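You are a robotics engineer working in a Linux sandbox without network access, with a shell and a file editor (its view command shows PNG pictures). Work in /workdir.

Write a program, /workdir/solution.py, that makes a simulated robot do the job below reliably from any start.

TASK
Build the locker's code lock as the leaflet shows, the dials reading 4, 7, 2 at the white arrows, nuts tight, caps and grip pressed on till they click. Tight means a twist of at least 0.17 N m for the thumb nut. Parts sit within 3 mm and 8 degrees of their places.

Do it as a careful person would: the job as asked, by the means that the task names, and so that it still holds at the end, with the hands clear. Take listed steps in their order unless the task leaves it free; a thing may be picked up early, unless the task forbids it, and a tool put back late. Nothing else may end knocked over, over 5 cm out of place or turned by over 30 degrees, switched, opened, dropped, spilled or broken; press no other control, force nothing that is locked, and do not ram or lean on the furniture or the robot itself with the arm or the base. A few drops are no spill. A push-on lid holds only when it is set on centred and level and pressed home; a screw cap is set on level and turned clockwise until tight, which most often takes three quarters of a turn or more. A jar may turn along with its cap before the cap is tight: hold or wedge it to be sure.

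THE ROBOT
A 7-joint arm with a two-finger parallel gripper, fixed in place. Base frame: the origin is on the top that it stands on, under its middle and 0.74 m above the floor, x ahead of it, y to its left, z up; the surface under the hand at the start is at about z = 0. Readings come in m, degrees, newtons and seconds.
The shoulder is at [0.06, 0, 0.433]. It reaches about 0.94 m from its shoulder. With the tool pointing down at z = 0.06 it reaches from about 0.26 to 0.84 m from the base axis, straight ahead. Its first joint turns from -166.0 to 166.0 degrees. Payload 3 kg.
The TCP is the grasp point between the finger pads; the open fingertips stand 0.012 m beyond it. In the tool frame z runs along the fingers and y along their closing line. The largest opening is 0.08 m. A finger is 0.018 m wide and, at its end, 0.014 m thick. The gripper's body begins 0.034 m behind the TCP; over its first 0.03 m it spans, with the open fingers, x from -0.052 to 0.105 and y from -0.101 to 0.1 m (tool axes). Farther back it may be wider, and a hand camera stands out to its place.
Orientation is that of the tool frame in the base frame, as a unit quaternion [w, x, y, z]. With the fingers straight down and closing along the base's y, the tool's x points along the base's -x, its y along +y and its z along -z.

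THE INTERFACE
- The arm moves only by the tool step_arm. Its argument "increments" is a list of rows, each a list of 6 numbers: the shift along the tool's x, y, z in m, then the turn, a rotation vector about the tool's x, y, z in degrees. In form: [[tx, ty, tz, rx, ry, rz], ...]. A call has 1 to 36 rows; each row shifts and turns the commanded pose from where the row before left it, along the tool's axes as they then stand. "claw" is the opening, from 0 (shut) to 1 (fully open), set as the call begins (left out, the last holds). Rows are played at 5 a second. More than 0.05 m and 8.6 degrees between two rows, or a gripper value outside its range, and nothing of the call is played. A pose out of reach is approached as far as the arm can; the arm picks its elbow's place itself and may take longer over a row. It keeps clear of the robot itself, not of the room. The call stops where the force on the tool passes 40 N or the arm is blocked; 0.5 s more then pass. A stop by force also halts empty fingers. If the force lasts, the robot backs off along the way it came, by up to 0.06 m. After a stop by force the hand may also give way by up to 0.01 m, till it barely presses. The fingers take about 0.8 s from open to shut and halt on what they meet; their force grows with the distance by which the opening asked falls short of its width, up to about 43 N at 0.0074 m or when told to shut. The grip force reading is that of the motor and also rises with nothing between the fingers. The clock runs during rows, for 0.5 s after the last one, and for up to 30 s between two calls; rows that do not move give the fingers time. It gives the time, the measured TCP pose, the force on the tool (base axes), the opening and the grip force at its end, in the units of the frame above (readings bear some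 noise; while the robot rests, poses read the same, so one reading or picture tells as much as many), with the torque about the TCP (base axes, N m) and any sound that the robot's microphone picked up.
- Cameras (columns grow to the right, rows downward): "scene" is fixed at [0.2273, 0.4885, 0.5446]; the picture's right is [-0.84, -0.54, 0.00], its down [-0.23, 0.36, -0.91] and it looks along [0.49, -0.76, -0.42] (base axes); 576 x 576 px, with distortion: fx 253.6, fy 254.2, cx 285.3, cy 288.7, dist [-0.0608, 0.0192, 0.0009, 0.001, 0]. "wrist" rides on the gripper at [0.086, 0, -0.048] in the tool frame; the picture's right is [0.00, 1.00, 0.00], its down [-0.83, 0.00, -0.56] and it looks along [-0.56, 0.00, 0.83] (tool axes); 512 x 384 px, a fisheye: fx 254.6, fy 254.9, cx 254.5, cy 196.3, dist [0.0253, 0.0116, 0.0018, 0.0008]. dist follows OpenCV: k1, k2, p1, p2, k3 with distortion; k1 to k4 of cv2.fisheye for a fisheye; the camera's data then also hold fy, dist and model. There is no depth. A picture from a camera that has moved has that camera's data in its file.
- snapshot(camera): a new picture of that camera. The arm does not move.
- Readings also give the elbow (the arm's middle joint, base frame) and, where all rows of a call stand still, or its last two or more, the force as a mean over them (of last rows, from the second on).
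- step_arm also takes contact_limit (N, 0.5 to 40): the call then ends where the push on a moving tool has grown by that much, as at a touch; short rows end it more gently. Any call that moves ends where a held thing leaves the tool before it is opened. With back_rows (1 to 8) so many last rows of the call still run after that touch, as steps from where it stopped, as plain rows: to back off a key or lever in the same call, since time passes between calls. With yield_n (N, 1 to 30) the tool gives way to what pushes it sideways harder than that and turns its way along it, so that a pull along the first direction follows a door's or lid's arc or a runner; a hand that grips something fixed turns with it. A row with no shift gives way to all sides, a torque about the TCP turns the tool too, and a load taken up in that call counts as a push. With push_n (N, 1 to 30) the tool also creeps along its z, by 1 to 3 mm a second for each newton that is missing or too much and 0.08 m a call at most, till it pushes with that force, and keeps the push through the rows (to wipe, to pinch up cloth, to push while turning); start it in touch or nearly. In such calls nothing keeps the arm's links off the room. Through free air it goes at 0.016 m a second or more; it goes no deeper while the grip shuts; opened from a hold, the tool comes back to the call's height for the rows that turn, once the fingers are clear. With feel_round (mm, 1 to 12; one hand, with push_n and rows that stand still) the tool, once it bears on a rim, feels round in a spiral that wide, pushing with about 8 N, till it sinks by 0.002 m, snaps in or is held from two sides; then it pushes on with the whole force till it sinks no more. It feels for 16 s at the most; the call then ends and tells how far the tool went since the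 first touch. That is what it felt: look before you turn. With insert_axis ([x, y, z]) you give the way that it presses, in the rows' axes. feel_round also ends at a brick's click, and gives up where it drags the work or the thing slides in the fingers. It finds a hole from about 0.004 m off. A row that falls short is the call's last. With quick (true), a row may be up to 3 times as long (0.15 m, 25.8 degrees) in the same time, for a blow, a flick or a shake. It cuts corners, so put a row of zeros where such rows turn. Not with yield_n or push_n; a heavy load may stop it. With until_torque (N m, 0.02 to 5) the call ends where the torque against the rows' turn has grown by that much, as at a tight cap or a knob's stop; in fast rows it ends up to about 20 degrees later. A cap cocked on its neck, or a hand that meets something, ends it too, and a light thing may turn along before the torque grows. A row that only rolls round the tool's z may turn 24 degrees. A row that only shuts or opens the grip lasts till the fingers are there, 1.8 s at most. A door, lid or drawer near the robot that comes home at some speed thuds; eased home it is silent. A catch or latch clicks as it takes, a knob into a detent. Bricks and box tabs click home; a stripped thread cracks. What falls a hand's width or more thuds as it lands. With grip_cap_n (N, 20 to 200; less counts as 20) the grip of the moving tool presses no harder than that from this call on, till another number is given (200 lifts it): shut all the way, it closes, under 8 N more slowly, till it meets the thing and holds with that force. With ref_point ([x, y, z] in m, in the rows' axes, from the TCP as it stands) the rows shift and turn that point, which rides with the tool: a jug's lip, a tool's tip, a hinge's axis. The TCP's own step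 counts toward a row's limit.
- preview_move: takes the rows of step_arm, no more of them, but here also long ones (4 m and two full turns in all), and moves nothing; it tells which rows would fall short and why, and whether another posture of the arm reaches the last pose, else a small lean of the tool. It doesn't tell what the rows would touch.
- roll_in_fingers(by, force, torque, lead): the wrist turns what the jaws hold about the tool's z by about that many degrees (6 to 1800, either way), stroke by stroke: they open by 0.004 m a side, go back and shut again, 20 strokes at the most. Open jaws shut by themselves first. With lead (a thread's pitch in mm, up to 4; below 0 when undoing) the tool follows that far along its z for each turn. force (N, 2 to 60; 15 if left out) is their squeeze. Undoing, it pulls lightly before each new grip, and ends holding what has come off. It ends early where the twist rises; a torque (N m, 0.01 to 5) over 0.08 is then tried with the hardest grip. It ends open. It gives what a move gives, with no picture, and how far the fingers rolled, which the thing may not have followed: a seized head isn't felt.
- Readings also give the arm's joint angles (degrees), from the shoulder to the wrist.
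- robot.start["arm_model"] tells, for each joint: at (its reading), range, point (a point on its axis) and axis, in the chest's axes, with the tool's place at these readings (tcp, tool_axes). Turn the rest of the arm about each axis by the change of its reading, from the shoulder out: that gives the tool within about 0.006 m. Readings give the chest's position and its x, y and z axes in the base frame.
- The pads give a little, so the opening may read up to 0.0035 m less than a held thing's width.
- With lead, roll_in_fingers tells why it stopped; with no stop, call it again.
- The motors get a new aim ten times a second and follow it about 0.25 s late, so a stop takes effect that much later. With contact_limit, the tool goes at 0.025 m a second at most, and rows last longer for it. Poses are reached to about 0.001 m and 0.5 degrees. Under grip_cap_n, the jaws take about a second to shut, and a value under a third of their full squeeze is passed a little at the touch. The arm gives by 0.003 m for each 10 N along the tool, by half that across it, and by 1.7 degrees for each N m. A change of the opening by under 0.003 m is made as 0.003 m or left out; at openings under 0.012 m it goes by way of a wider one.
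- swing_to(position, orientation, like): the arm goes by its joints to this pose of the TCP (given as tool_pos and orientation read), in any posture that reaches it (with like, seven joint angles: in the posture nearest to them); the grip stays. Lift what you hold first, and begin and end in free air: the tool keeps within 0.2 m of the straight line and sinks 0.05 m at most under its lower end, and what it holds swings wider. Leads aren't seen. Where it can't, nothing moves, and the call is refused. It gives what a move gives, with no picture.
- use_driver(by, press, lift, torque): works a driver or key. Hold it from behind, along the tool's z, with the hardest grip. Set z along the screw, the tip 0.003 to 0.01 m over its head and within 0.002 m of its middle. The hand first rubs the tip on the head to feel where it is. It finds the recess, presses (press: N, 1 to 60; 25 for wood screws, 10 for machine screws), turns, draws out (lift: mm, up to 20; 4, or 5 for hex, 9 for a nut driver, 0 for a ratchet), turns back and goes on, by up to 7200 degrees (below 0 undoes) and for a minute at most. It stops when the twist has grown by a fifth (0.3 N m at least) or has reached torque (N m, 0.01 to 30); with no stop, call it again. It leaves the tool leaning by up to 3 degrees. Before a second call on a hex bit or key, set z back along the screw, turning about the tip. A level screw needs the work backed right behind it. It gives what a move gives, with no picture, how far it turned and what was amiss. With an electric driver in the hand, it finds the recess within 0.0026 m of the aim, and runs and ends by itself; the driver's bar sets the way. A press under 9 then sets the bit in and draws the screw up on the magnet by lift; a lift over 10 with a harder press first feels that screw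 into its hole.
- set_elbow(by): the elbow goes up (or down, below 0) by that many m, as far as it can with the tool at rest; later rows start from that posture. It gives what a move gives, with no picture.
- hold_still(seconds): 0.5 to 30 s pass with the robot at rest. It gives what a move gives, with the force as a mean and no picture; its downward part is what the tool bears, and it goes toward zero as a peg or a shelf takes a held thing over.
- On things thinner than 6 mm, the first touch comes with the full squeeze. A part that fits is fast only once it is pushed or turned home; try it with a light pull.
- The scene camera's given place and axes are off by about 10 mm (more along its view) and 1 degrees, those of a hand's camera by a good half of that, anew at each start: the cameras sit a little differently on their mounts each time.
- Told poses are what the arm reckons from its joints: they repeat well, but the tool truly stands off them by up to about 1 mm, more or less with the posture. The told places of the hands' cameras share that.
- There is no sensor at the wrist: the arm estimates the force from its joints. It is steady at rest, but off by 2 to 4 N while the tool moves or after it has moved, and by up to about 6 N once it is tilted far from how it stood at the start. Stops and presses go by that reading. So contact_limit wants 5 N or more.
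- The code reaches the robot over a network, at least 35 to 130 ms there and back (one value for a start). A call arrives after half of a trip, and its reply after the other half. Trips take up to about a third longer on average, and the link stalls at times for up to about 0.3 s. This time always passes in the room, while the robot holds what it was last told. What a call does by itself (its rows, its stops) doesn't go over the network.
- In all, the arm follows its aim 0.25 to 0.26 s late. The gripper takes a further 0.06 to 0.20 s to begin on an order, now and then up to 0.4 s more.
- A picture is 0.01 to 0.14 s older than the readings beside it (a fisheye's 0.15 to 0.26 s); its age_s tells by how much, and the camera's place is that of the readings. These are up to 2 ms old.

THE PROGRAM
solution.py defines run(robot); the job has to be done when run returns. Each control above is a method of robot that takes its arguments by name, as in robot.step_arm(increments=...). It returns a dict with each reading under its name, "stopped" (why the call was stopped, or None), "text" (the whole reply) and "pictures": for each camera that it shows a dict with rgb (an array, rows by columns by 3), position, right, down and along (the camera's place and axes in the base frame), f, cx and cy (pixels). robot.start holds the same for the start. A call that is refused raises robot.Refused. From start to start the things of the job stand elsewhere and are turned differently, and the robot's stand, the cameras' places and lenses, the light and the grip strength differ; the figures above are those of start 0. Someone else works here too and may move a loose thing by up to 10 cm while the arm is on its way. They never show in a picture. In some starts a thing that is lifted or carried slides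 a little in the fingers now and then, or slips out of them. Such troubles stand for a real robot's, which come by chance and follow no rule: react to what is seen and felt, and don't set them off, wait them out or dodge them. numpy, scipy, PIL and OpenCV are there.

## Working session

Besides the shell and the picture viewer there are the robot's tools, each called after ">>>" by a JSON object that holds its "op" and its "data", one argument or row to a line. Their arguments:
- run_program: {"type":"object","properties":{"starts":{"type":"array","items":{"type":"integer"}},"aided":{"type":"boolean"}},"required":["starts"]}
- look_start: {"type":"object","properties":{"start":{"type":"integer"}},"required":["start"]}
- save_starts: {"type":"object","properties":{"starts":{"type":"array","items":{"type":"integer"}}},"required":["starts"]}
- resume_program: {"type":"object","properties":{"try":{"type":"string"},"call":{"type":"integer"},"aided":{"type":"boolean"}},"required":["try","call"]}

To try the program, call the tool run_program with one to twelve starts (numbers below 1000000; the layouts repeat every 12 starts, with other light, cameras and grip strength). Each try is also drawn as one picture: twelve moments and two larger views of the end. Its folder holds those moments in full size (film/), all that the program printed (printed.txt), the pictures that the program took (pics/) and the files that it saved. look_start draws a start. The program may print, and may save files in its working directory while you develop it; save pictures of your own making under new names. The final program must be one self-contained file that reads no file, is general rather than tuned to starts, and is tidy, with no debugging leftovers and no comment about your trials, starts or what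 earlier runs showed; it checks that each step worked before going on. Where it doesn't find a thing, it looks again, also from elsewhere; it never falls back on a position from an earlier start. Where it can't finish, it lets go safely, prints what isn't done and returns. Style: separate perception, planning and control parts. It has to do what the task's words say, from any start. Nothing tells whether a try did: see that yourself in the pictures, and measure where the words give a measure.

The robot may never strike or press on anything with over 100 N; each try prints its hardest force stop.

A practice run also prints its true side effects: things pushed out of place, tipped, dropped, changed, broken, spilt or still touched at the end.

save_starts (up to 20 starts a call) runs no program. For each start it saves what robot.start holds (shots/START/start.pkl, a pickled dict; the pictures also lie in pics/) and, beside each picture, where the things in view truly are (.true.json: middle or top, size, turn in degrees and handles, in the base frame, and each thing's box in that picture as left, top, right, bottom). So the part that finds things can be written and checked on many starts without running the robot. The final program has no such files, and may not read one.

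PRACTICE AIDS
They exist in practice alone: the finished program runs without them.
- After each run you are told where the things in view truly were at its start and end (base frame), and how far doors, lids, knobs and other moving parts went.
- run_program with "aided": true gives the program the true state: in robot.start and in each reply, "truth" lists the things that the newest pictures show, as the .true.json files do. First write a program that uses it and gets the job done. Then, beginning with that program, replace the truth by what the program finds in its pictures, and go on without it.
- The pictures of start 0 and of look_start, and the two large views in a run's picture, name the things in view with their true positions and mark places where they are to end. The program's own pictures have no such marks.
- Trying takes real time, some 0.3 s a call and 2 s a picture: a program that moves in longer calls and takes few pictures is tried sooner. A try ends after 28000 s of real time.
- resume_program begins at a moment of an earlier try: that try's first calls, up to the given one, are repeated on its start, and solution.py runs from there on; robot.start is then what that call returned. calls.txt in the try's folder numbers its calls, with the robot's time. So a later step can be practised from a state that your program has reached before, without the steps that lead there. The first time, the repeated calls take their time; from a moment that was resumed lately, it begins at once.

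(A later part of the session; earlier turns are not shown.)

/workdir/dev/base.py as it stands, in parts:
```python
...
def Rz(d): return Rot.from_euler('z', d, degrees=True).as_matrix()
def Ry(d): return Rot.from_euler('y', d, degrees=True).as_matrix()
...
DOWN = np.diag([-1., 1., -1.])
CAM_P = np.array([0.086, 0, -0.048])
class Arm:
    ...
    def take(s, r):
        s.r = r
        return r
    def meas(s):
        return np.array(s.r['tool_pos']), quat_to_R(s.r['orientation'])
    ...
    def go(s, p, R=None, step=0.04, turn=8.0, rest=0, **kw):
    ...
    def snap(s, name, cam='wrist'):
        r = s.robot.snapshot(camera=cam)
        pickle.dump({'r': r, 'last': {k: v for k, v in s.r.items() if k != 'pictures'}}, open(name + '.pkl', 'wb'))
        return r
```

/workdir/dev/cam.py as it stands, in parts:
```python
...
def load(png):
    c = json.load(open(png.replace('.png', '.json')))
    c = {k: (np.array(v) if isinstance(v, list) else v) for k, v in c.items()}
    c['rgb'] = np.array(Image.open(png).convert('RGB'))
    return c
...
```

View /tmp/l1.png

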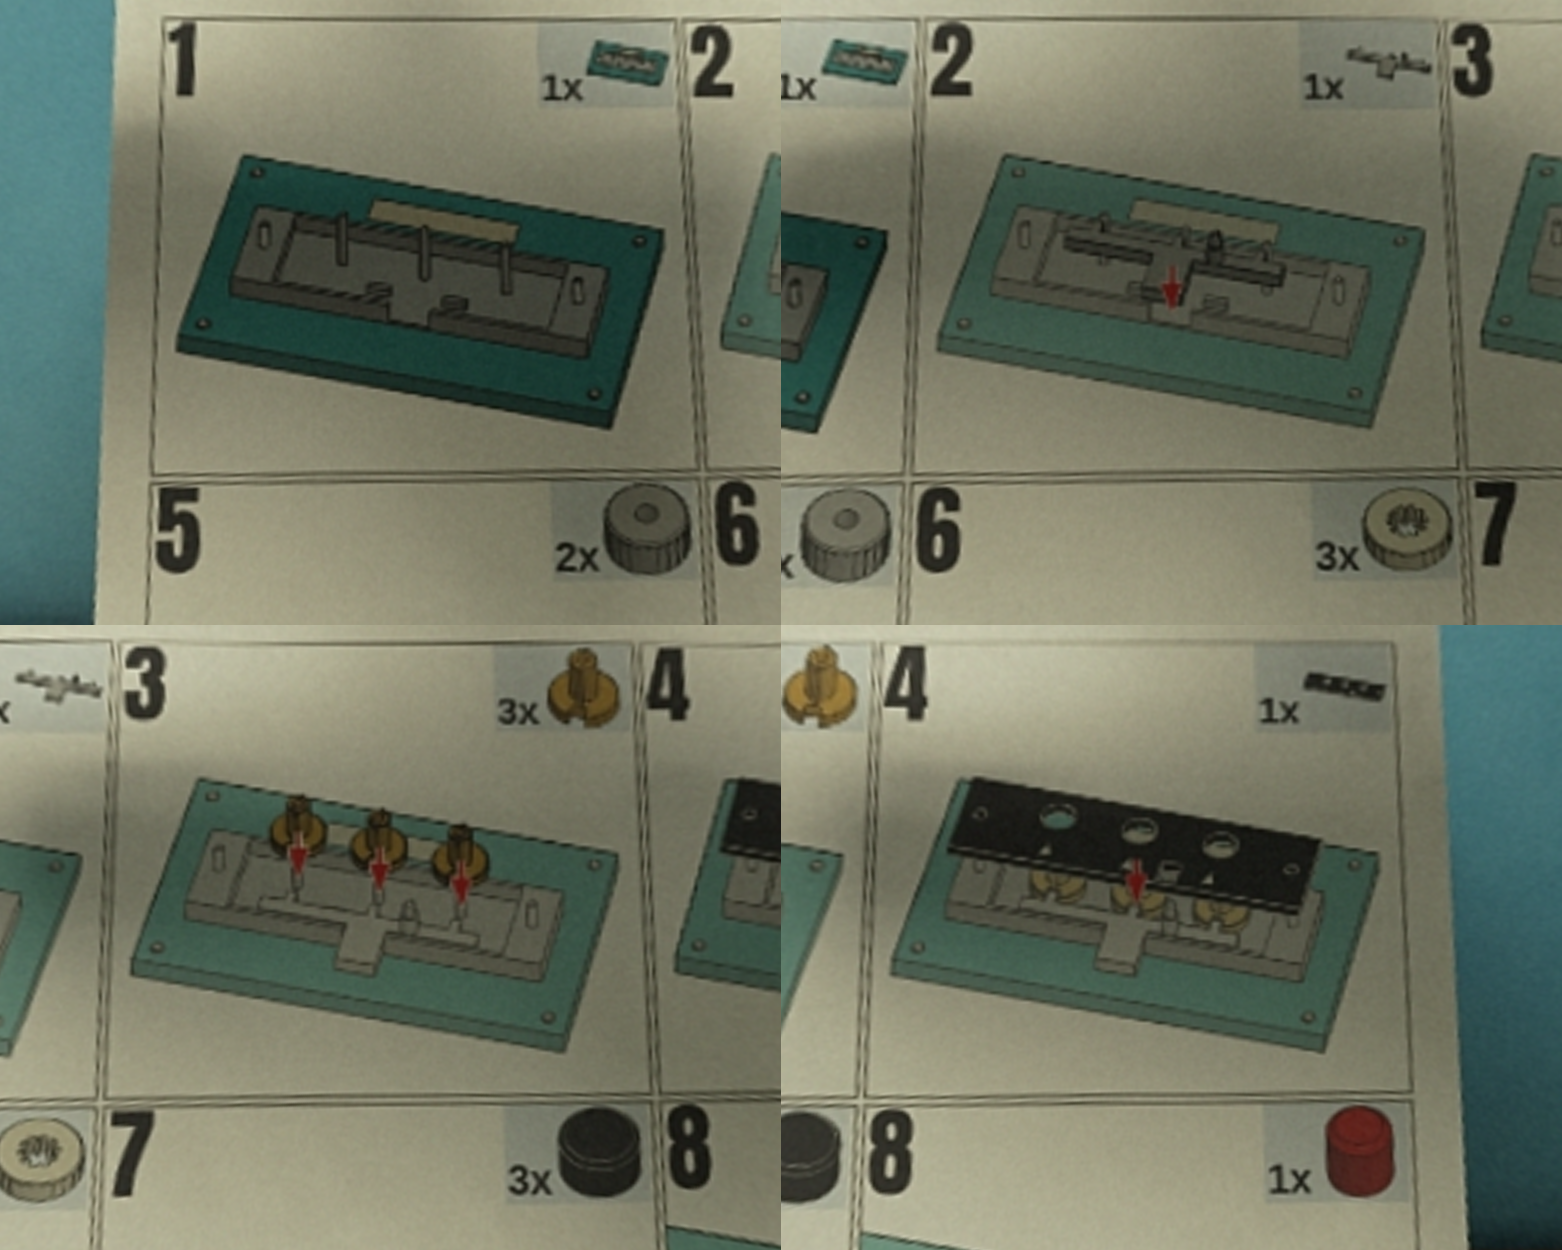

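View /tmp/l2.png

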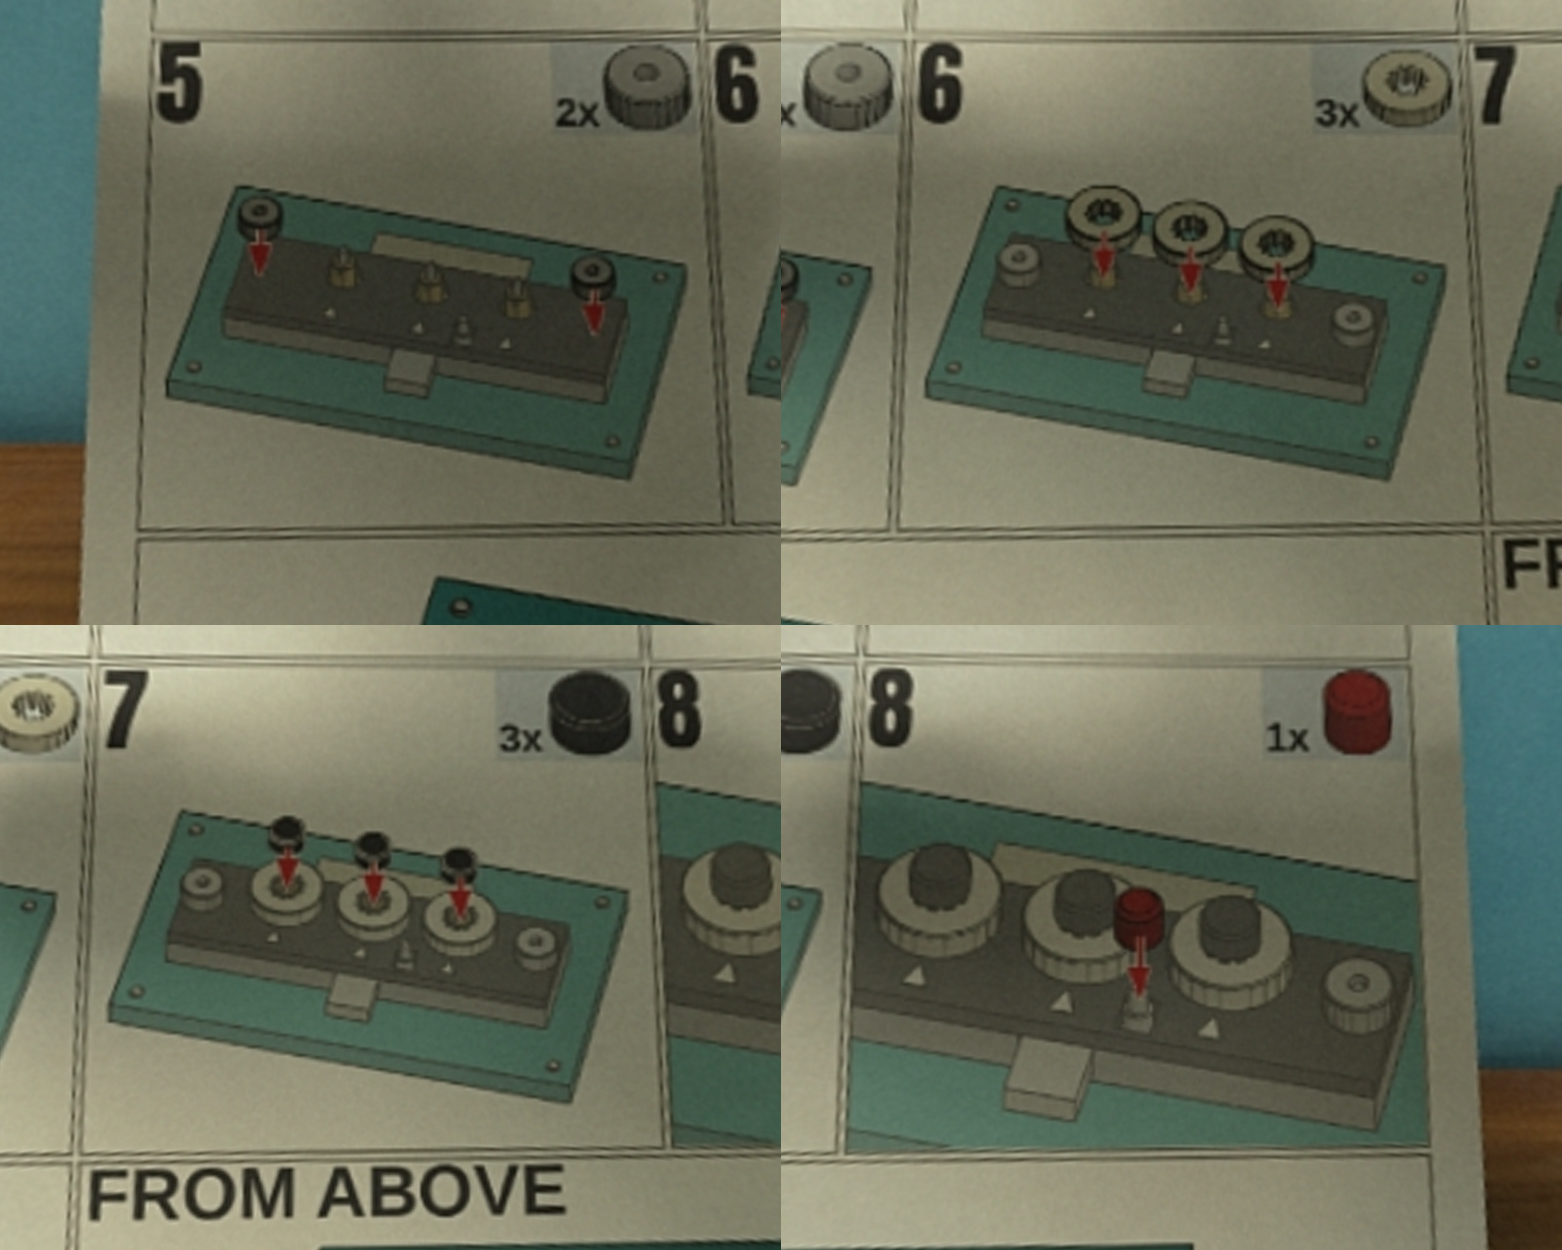

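View /tmp/l3.png

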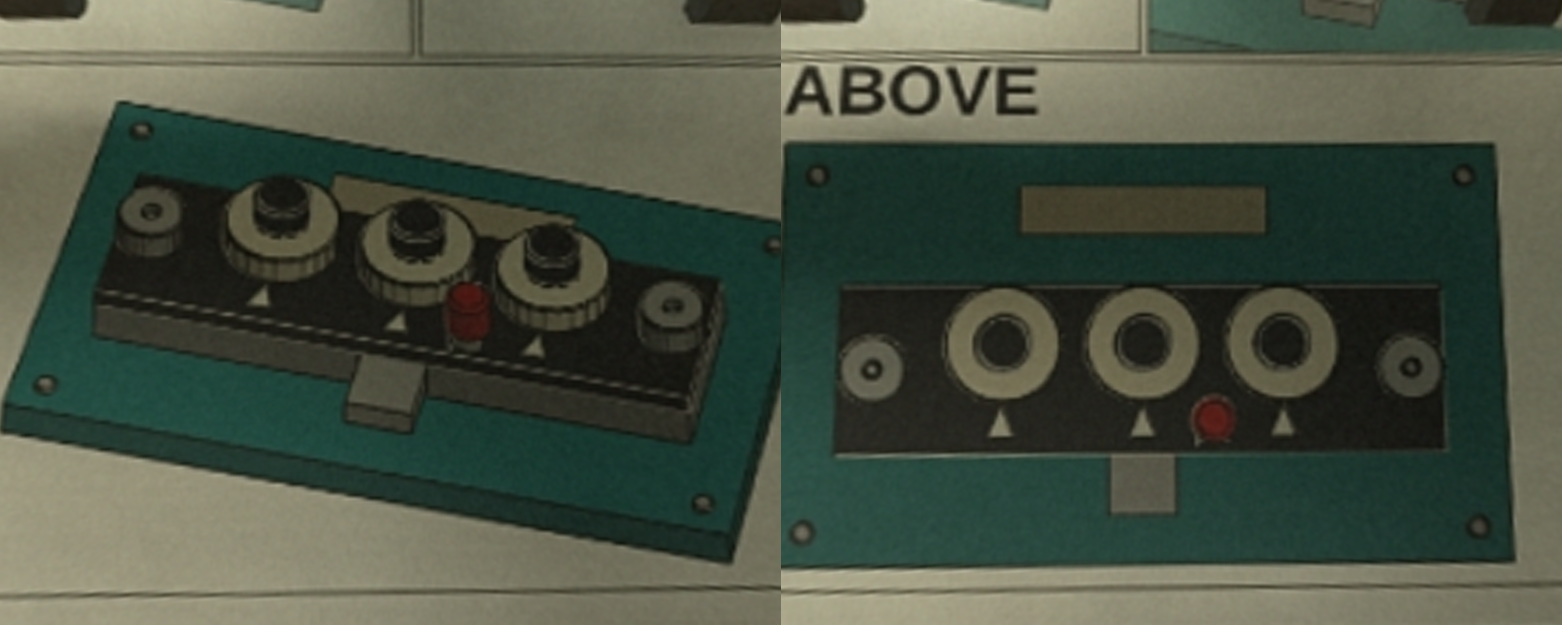

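```bash
cd /workdir; cat > /tmp/a.py <<'E'
import sys; sys.path.insert(0,'dev')
from cam import *
def L(n):
    r=pickle.load(open(f'runs/004_start5/{n}.pkl','rb'))['r']; return r['pictures']['wrist']
ims=[cv2.resize(L(n)['rgb'][::-1,::-1],None,fx=2,fy=2,interpolation=cv2.INTER_CUBIC) for n in 'door doorL doorR wheels bolt nut dial cover'.split()]
Image.fromarray(np.vstack([np.hstack(ims[0:2]),np.hstack(ims[2:4])])).save('/tmp/l1.png')
Image.fromarray(np.vstack([np.hstack(ims[4:6]),np.hstack(ims[6:8])])).save('/tmp/l2.png')
E
python3 /tmp/a.py
```

```text
(no output)
```

View /tmp/l1.png

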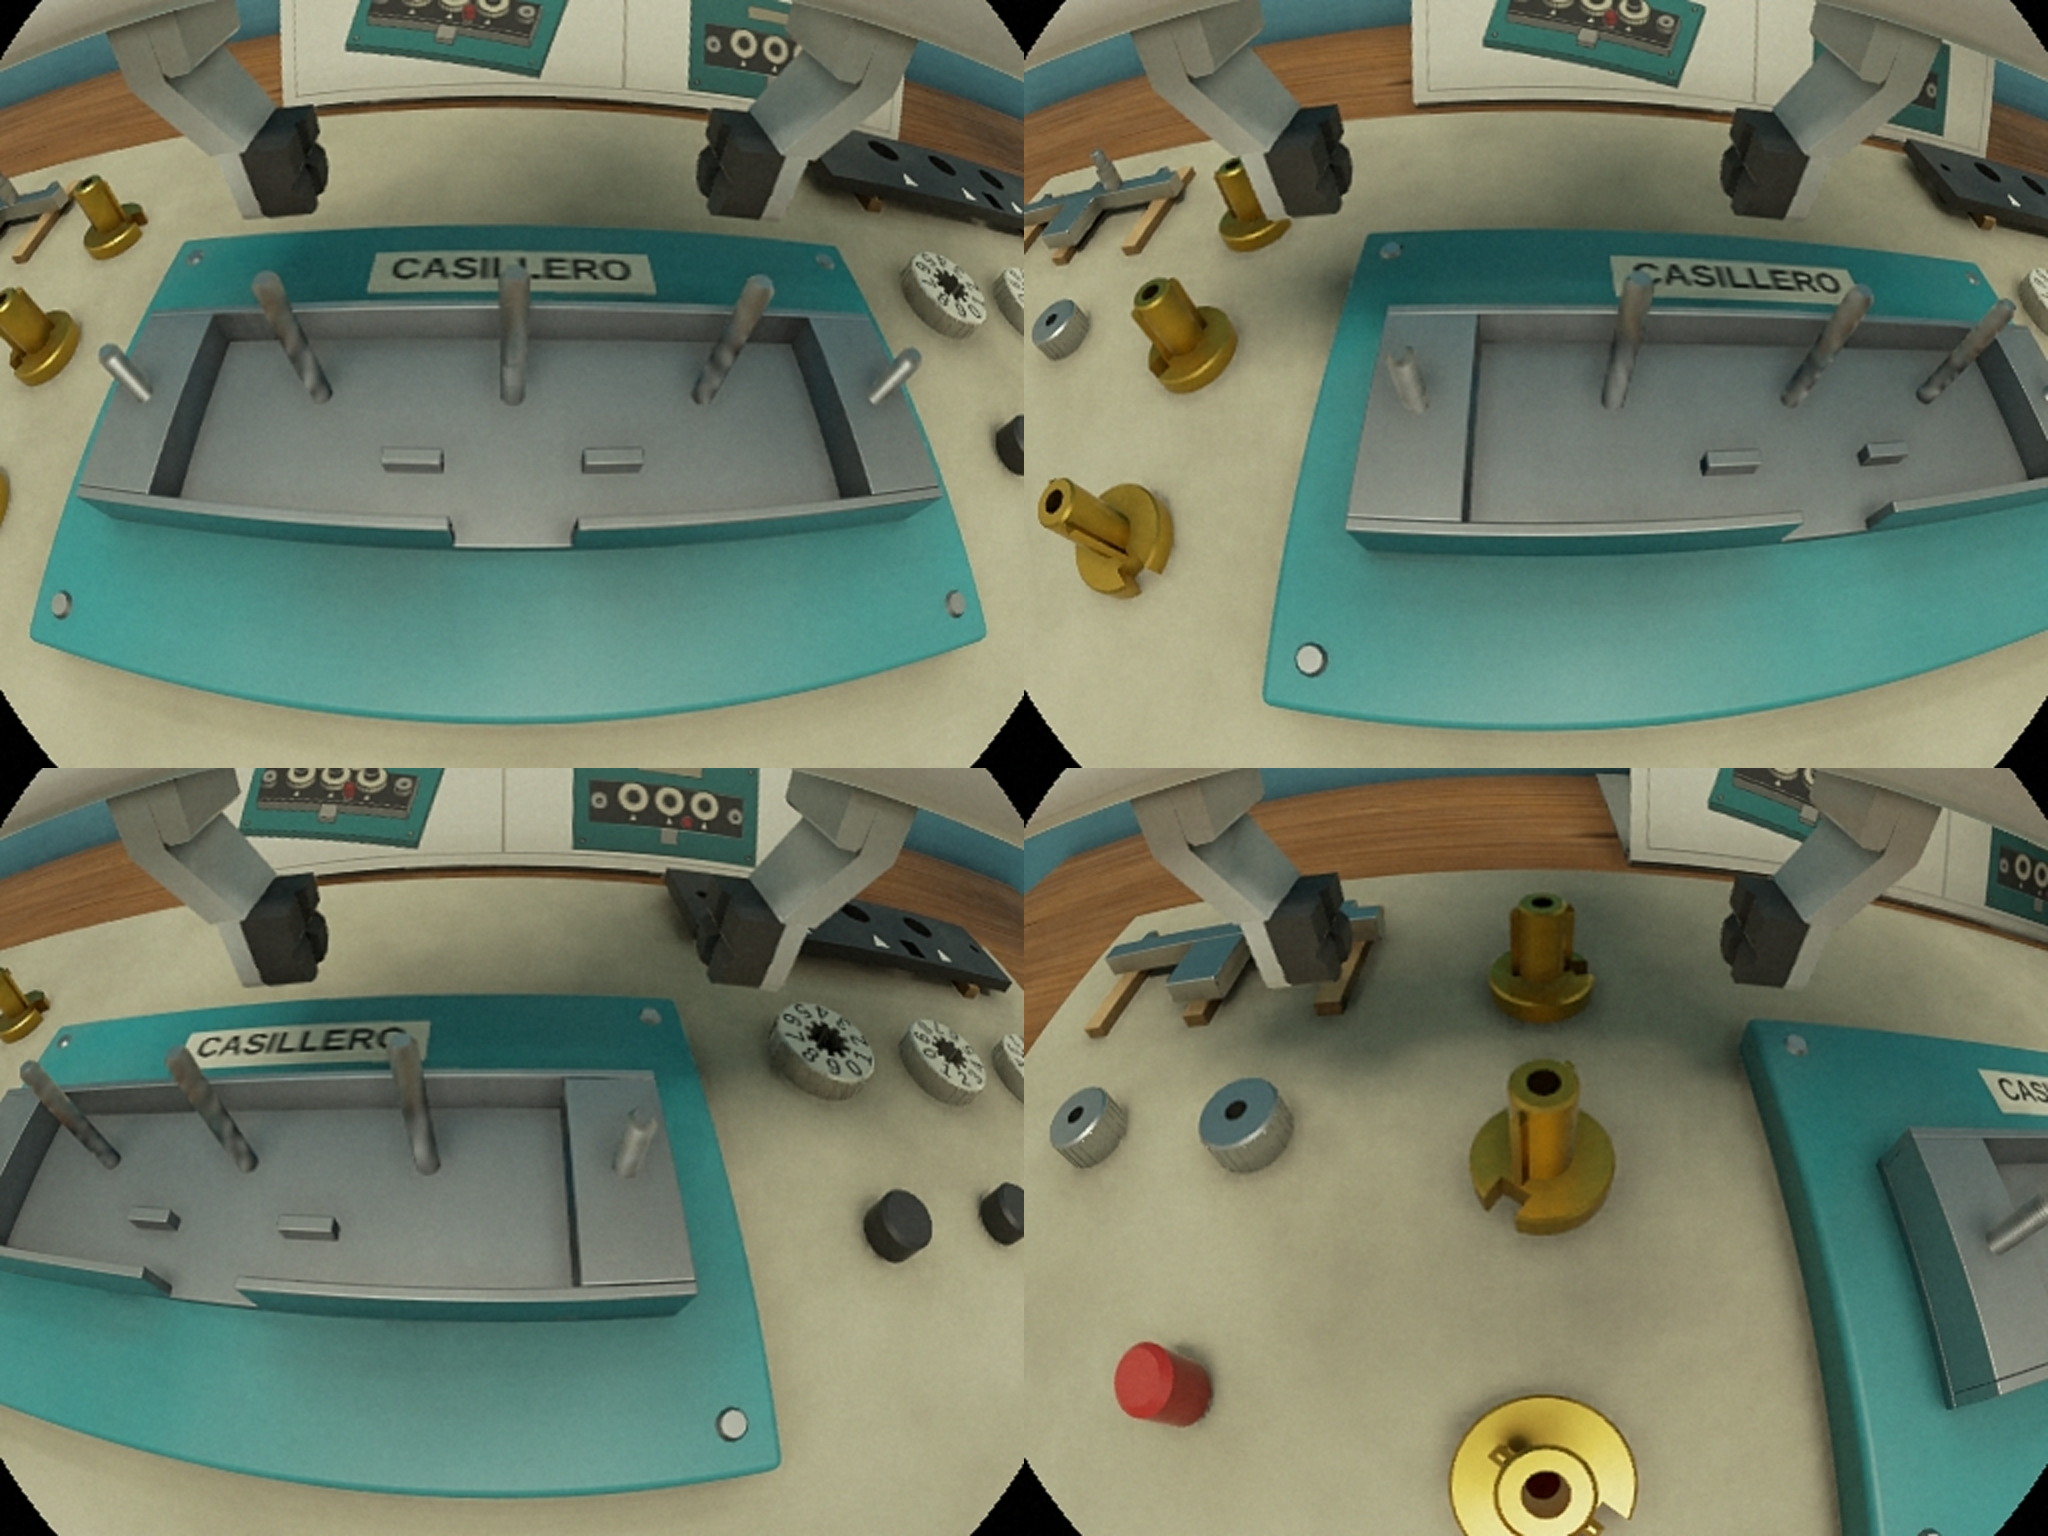

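View /tmp/l2.png

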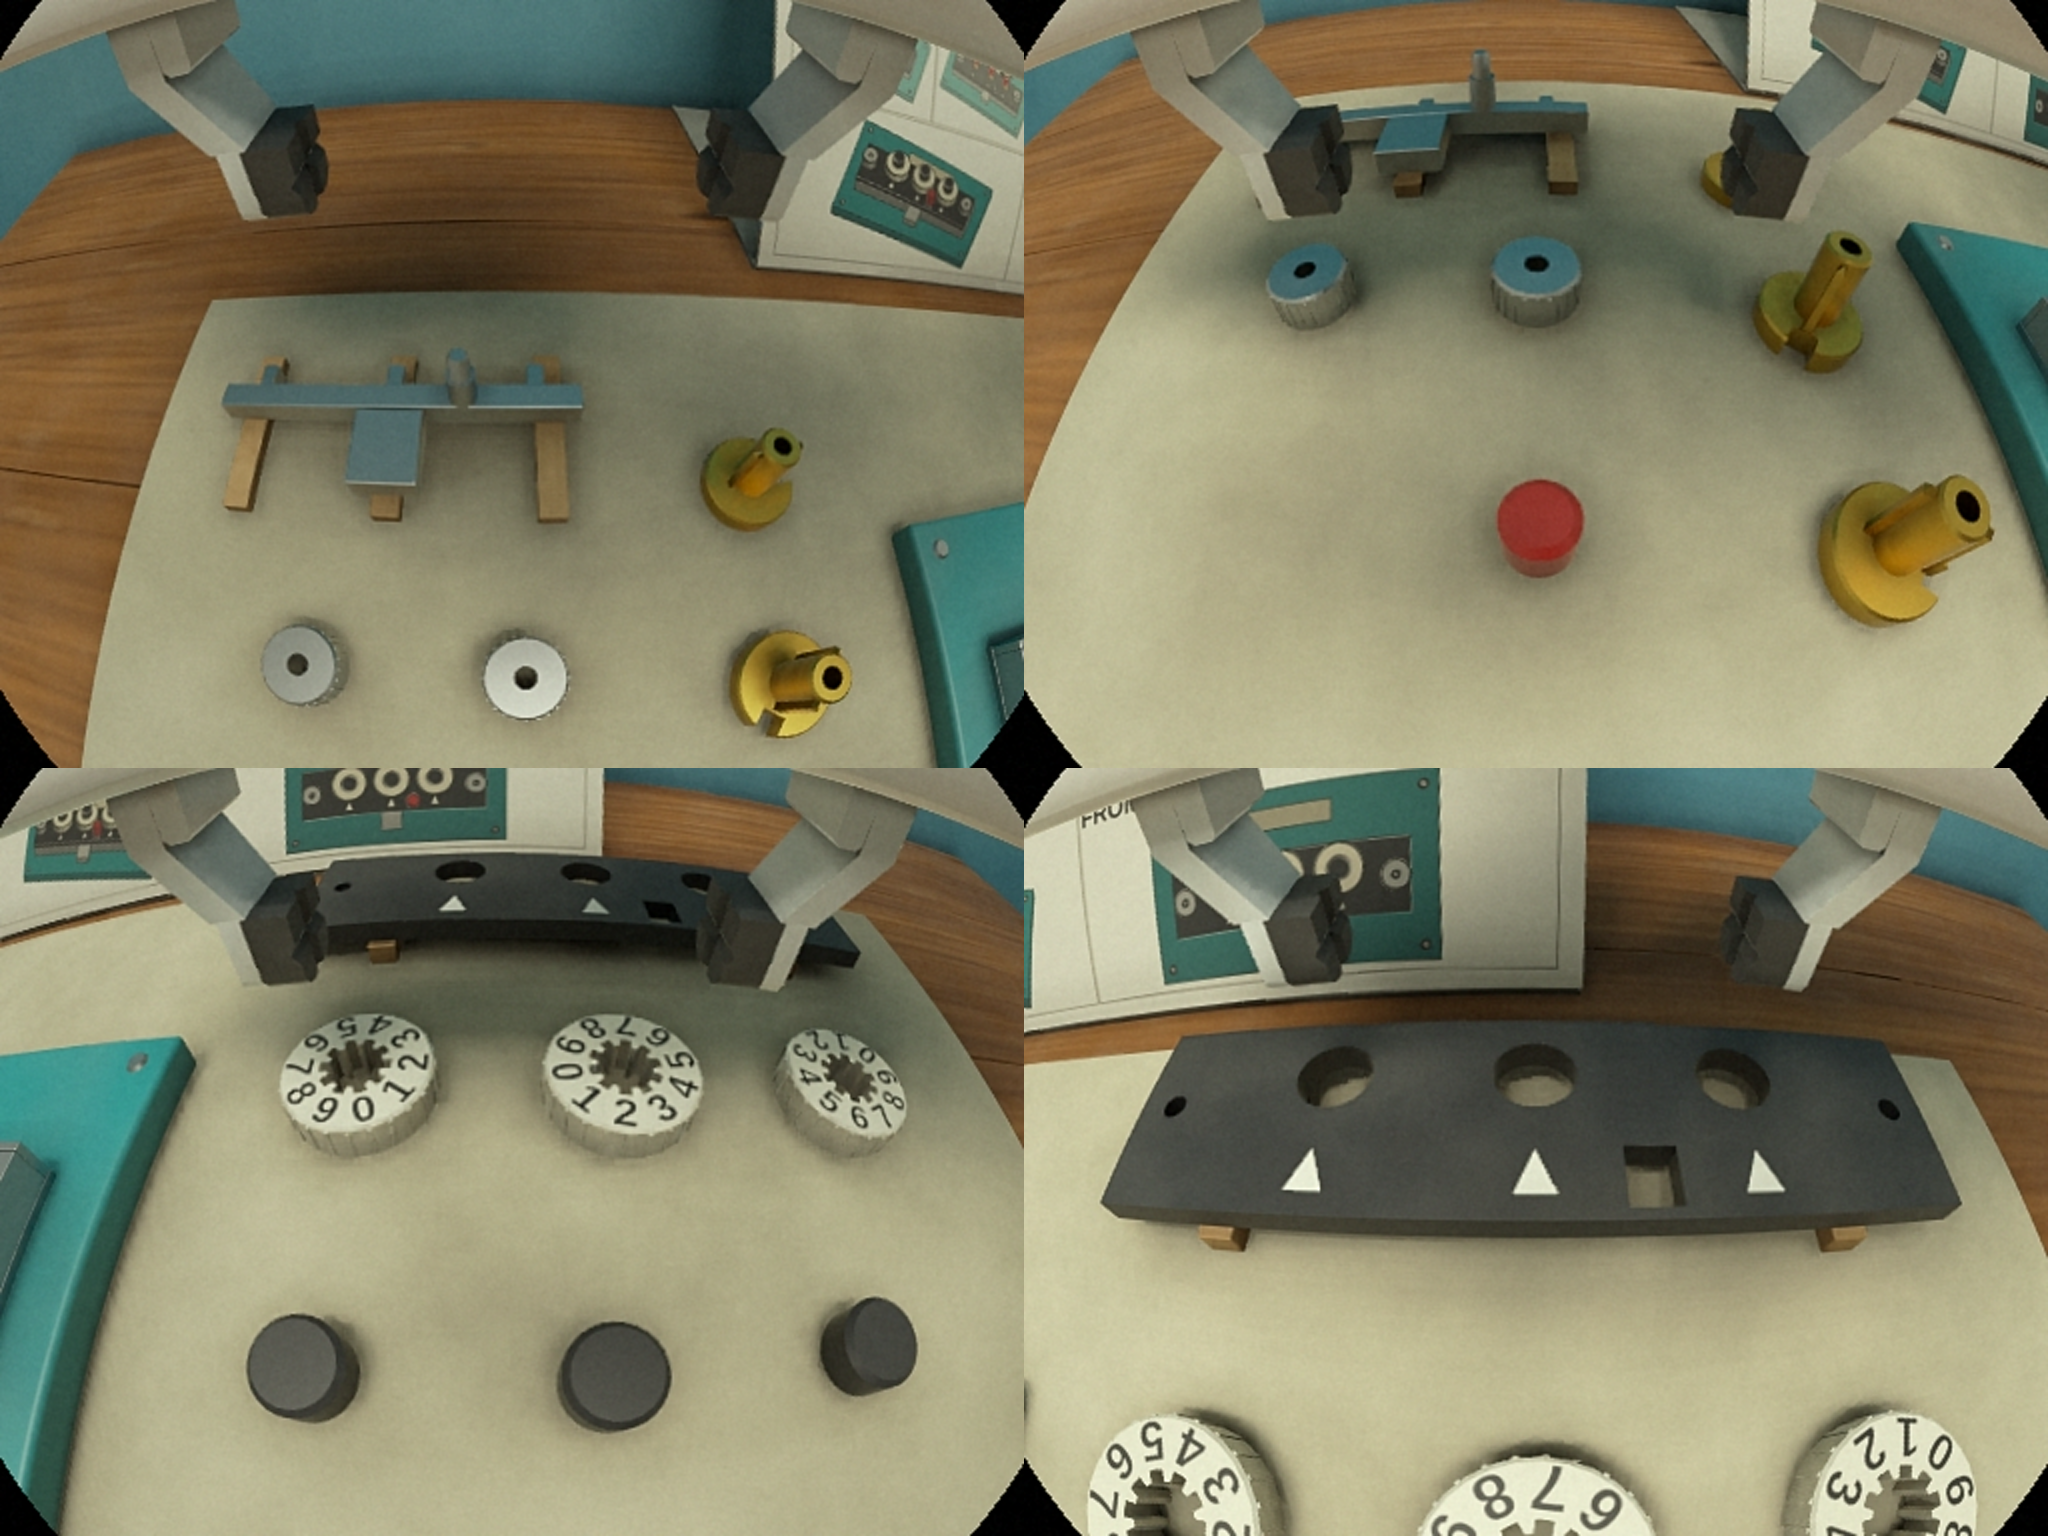

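```bash
cd /workdir; cat > /tmp/a.py <<'E'
import json,numpy as np,pickle
for s in range(12):
    t=json.load(open(f'shots/{s}/pics/000_scene.true.json'))['things']+json.load(open(f'shots/{s}/pics/000_wrist.true.json'))['things']
    door=[x for x in t if x['name']=='small locker door'][0]
    c=np.array(door['centre']);a=np.radians(door['yaw'])
    R=np.array([[np.cos(a),-np.sin(a)],[np.sin(a),np.cos(a)]])
    x=[x for x in t if 'leaflet' in x['name']]
    far=max(np.hypot(q['centre'][0]-.06,q['centre'][1]) for q in t if q['name'] not in('code lock leaflet','cream work board'))
    near=min(np.hypot(q['centre'][0]-.06,q['centre'][1]) for q in t)
    print(s,'axis in door',np.round(R.T@(np.array([.06,0])-c[:2]),3),'far %.3f near %.3f'%(far,near),[(np.round(R.T@(np.array(q['centre'][:2])-c[:2]),3),q['yaw']-door['yaw']) for q in x[:1]], set(q['name'] for q in t)-{'small locker door','lock bolt','lock cover','notched wheel','number dial','dial cap','thumb nut','bolt grip','cream work board','code lock leaflet'})
E
python3 /tmp/a.py
cat > dev/e1.py <<'E'
def run(robot):
    a = Arm(robot)
    a.go([0.3, 0.45, 0.25], DOWN, rest=2)
    st = dict(yaw=0)
    def view(nm, t, h, off, yaw, tilt=0, safe=0.13):
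        R = Rz(yaw) @ Ry(tilt) @ DOWN
        cam = np.array([t[0], t[1], h]) - Rz(yaw) @ np.array([off, 0, 0])
        p = cam - R @ CAM_P
        q, R0 = a.meas()
        a.go([q[0], q[1], max(safe, q[2])], R0)
        if abs(yaw - st['yaw']) > 150:
            a.go([q[0], q[1], max(safe, q[2])], Rz((yaw + st['yaw']) / 2) @ DOWN)
        st['yaw'] = yaw
        a.go([p[0], p[1], max(safe, p[2])], R)
        a.go(p, R, rest=4)
        print(nm, np.round(a.meas()[0] - p, 4), a.r['joint angles'])
        a.snap(nm)
    D = (0.273, 0.451)
    k = 0
    for yaw, h, off, tilt in [(0, .2, .08, 0), (0, .14, .02, 0), (-40, .16, .06, 0), (45, .2, .08, 15), (90, .2, .06, 0), (90, .14, .09, -10), (135, .17, .05, 10), (180, .2, .08, 0), (180, .14, .02, 0), (180, .2, .0, 25), (225, .16, .06, 0), (255, .2, .05, 0)]:
        view('door%d' % k, D, h, off, yaw, tilt); k += 1
    for yaw in (250, 160, 70, -20):
        view('wheel%d' % yaw, (0.304, 0.641), 0.115, 0.04, yaw)
    view('wheeltop', (0.304, 0.641), 0.11, 0.0, 20, 8)
    for yaw in (0, 90, 180):
        view('bolt%d' % yaw, (0.385, 0.73), 0.12, 0.07 if yaw == 90 else 0.04, yaw)
    view('nut', (0.28, 0.721), 0.10, 0.05, 90)
    for yaw in (0, 90, 180):
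        view('dial%d' % yaw, (0.333, 0.191), 0.10, 0.02, yaw)
    for yaw in (180, 90):
        view('cover%d' % yaw, (0.427, 0.191), 0.13, 0.03, yaw)
    view('cap', (0.258, 0.201), 0.095, 0.05, 90)
    for c in (0.5, 0.25, 0.0):
        a.take(robot.step_arm(increments=[[0] * 6] * 6, claw=c)); print(c, a.r['opening'], a.r['gripper_force']); a.snap('claw%d' % (c * 100))
E
cat dev/base.py dev/e1.py > solution.py
```

```text
0 axis in door [ 0.441 -0.219] far 0.828 near 0.243 [(array([0.024, 0.321]), 1.0)] set()
1 axis in door [0.479 0.217] far 0.834 near 0.217 [(array([-0.049,  0.354]), -1.0)] set()
2 axis in door [ 0.391 -0.234] far 0.791 near 0.235 [] set()
3 axis in door [0.494 0.204] far 0.845 near 0.219 [] set()
4 axis in door [ 0.445 -0.205] far 0.828 near 0.235 [] set()
5 axis in door [ 0.451 -0.213] far 0.836 near 0.243 [] set()
6 axis in door [ 0.303 -0.28 ] far 0.736 near 0.266 [] set()
7 axis in door [-0.484 -0.169] far 0.846 near 0.254 [] set()
8 axis in door [0.506 0.128] far 0.846 near 0.188 [(array([0.031, 0.366]), -2.0)] set()
9 axis in door [ 0.411 -0.211] far 0.798 near 0.220 [] set()
10 axis in door [ 0.329 -0.237] far 0.736 near 0.220 [] set()
11 axis in door [ 0.42 -0.2 ] far 0.802 near 0.215 [] set()
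```

>>> {"op": "run_program", "data": {
  "starts": [5]
}}

```text
start 5: the program ran to its end; ended at 133 s after 115 calls; force stops 0; side effects: none; picture: runs/005_start5/film.png
truly, at the start (base frame, m): small locker door middle [0.273, 0.451, 0.042], turned -90.0 degrees; lock bolt middle [0.395, 0.766, 0.035], turned -90.0 degrees; lock cover middle [0.427, 0.191, 0.024], turned -90.0 degrees; notched wheel middle [0.234, 0.641, 0.029], turned -40.0 degrees; number dial middle [0.333, 0.261, 0.018], turned -70.0 degrees; notched wheel middle [0.304, 0.641, 0.029], turned -125.0 degrees; number dial middle [0.333, 0.191, 0.018], turned -170.0 degrees; notched wheel middle [0.373, 0.641, 0.029], turned 10.0 degrees; number dial middle [0.333, 0.121, 0.018], turned 40.0 degrees; dial cap middle [0.258, 0.261, 0.019], turned -90.0 degrees; dial cap middle [0.258, 0.201, 0.019], turned -90.0 degrees; dial cap middle [0.258, 0.141, 0.019], turned -90.0 degrees; thumb nut middle [0.314, 0.721, 0.019], turned -90.0 degrees; thumb nut middle [0.314, 0.786, 0.019], turned -90.0 degrees; bolt grip middle [0.244, 0.721, 0.021], turned -90.0 degrees; cream work board middle [0.303, 0.451, 0.01], turned -90.0 degrees
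truly, at the end (base frame, m): small locker door middle [0.273, 0.451, 0.042], turned -90.0 degrees; lock bolt middle [0.395, 0.766, 0.035], turned -90.0 degrees; lock cover middle [0.427, 0.191, 0.024], turned -90.0 degrees; notched wheel middle [0.234, 0.641, 0.029], turned -40.0 degrees; number dial middle [0.333, 0.261, 0.018], turned -70.0 degrees; notched wheel middle [0.304, 0.641, 0.029], turned -125.0 degrees; number dial middle [0.333, 0.191, 0.018], turned -170.0 degrees; notched wheel middle [0.373, 0.641, 0.029], turned 10.0 degrees; number dial middle [0.333, 0.121, 0.018], turned 40.0 degrees; dial cap middle [0.258, 0.261, 0.019], turned -90.0 degrees; dial cap middle [0.258, 0.201, 0.019], turned -90.0 degrees; dial cap middle [0.258, 0.141, 0.019], turned -90.0 degrees; thumb nut middle [0.314, 0.721, 0.019], turned -90.0 degrees; thumb nut middle [0.314, 0.786, 0.019], turned -90.0 degrees; bolt grip middle [0.244, 0.721, 0.021], turned -90.0 degrees; cream work board middle [0.303, 0.451, 0.01], turned -90.0 degrees
door0 [ 0.0003 -0.0005 -0.0001] [57.7, 23.7, 5.4, 135.9, -6.2, 20.7, 68.5]
door1 [ 0.0001  0.     -0.0002] [54.1, 35.7, 3.2, 127.5, -7.1, 16.7, 63.5]
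door2 [-0.0009 -0.0003 -0.0001] [64.9, 29.2, -2.3, 135.8, 5.1, 15.3, 98.0]
door3 [-0.0002  0.      0.0002] [43.9, 30.3, 18.8, 127.3, -8.2, 38.6, 23.4]
door4 [0.     0.     0.0003] [41.2, 28.0, 21.9, 131.0, -25.4, 24.7, -5.8]
door5 [ 0.0003 -0.     -0.0003] [43.2, 33.0, 14.1, 137.0, -31.8, 3.1, -4.1]
door6 [-0.0001 -0.0005  0.0001] [44.2, 34.7, 21.6, 127.0, -44.3, 31.4, -31.9]
door7 [ 0.0005  0.0002 -0.0006] [23.0, 30.4, 37.2, 134.1, -41.9, 27.4, -84.7]
door8 [ 0.0009 -0.0005 -0.0005] [36.0, 37.0, 27.7, 133.8, -53.4, 20.7, -69.6]
door9 [-0.0001  0.0002 -0.0005] [53.1, 28.9, 18.7, 134.4, -77.3, 32.7, -38.9]
door10 [ 0.0005 -0.      0.0002] [25.5, 34.6, 32.5, 135.3, -52.1, 22.9, -121.8]
door11 [ 0.0003  0.0002 -0.0004] [11.9, 30.2, 44.6, 139.5, -50.6, 27.1, -155.1]
wheel250 [ 0.0009 -0.0002  0.    ] [35.6, 59.6, 35.2, 97.7, -50.7, 40.0, -151.4]
wheel160 [ 0.0001 -0.0003 -0.0001] [52.7, 60.2, 23.3, 86.9, -32.1, 39.6, -69.4]
wheel70 [ 0.0003 -0.0004 -0.0001] [62.5, 64.6, 9.1, 72.5, -12.5, 43.8, 5.3]
wheel-20 [-0.     -0.0001  0.0003] [71.1, 57.0, -6.5, 87.4, 9.0, 36.3, 80.2]
wheeltop [-0.0007 -0.0002 -0.0001] [61.2, 72.3, 3.7, 58.3, 2.5, 55.2, 41.0]
bolt0 [-0.0149 -0.0184  0.0547] [63.2, 83.4, -0.5, 26.2, 2.3, 71.7, 57.3]
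bolt90 [ 0.0206 -0.0285  0.0522] [63.4, 83.0, 2.1, 27.4, -1.1, 70.7, 35.6]
bolt180 [0.0004 0.0001 0.0005] [59.4, 79.5, 20.6, 44.8, -23.6, 58.4, -103.4]
nut [-0.0008 -0.0025  0.001 ] [71.6, 88.4, 7.3, 28.7, -8.2, 63.3, -14.7]
dial0 [ 0.0001  0.0006 -0.    ] [33.1, 34.6, 2.2, 148.4, 26.9, -3.3, 8.0]
dial90 [-0.0007  0.      0.0004] [42.6, 33.9, -0.9, 152.1, -6.7, -6.0, -41.4]
dial180 [ 0.0001 -0.0004 -0.0001] [64.3, 39.1, -28.8, 160.9, -48.8, -23.7, -92.5]
cover180 [ 0.0004 -0.0002  0.0004] [22.8, 28.0, -1.8, 152.3, -50.3, -0.9, -108.5]
cover90 [ 0.0005 -0.0008 -0.0009] [28.1, 31.0, 3.0, 143.0, -13.0, 6.3, -46.3]
cap [ 0.     -0.0012  0.    ] [53.5, 34.7, -4.9, 161.2, -8.8, -15.8, -32.3]
0.5 0.04 0.0
0.25 0.02 0.0
0.0 0.0 25.6
```

```bash
cd /workdir; cat > /tmp/a.py <<'E'
import sys; sys.path.insert(0,'dev')
from cam import *
def L(n):
    r=pickle.load(open(f'runs/005_start5/{n}.pkl','rb'))['r']; return r['pictures']['wrist']
ims=[L('door%d'%k)['rgb'] for k in range(12)]
Image.fromarray(np.vstack([np.hstack(ims[i:i+4]) for i in (0,4,8)])).save('/tmp/l1.png')
ims=[cv2.resize(L('claw%d'%k)['rgb'][224:384,156:356],None,fx=3,fy=3,interpolation=cv2.INTER_CUBIC) for k in (50,25,0)]
Image.fromarray(np.hstack(ims)).save('/tmp/l2.png')
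E
python3 /tmp/a.py
```

```text
(no output)
```

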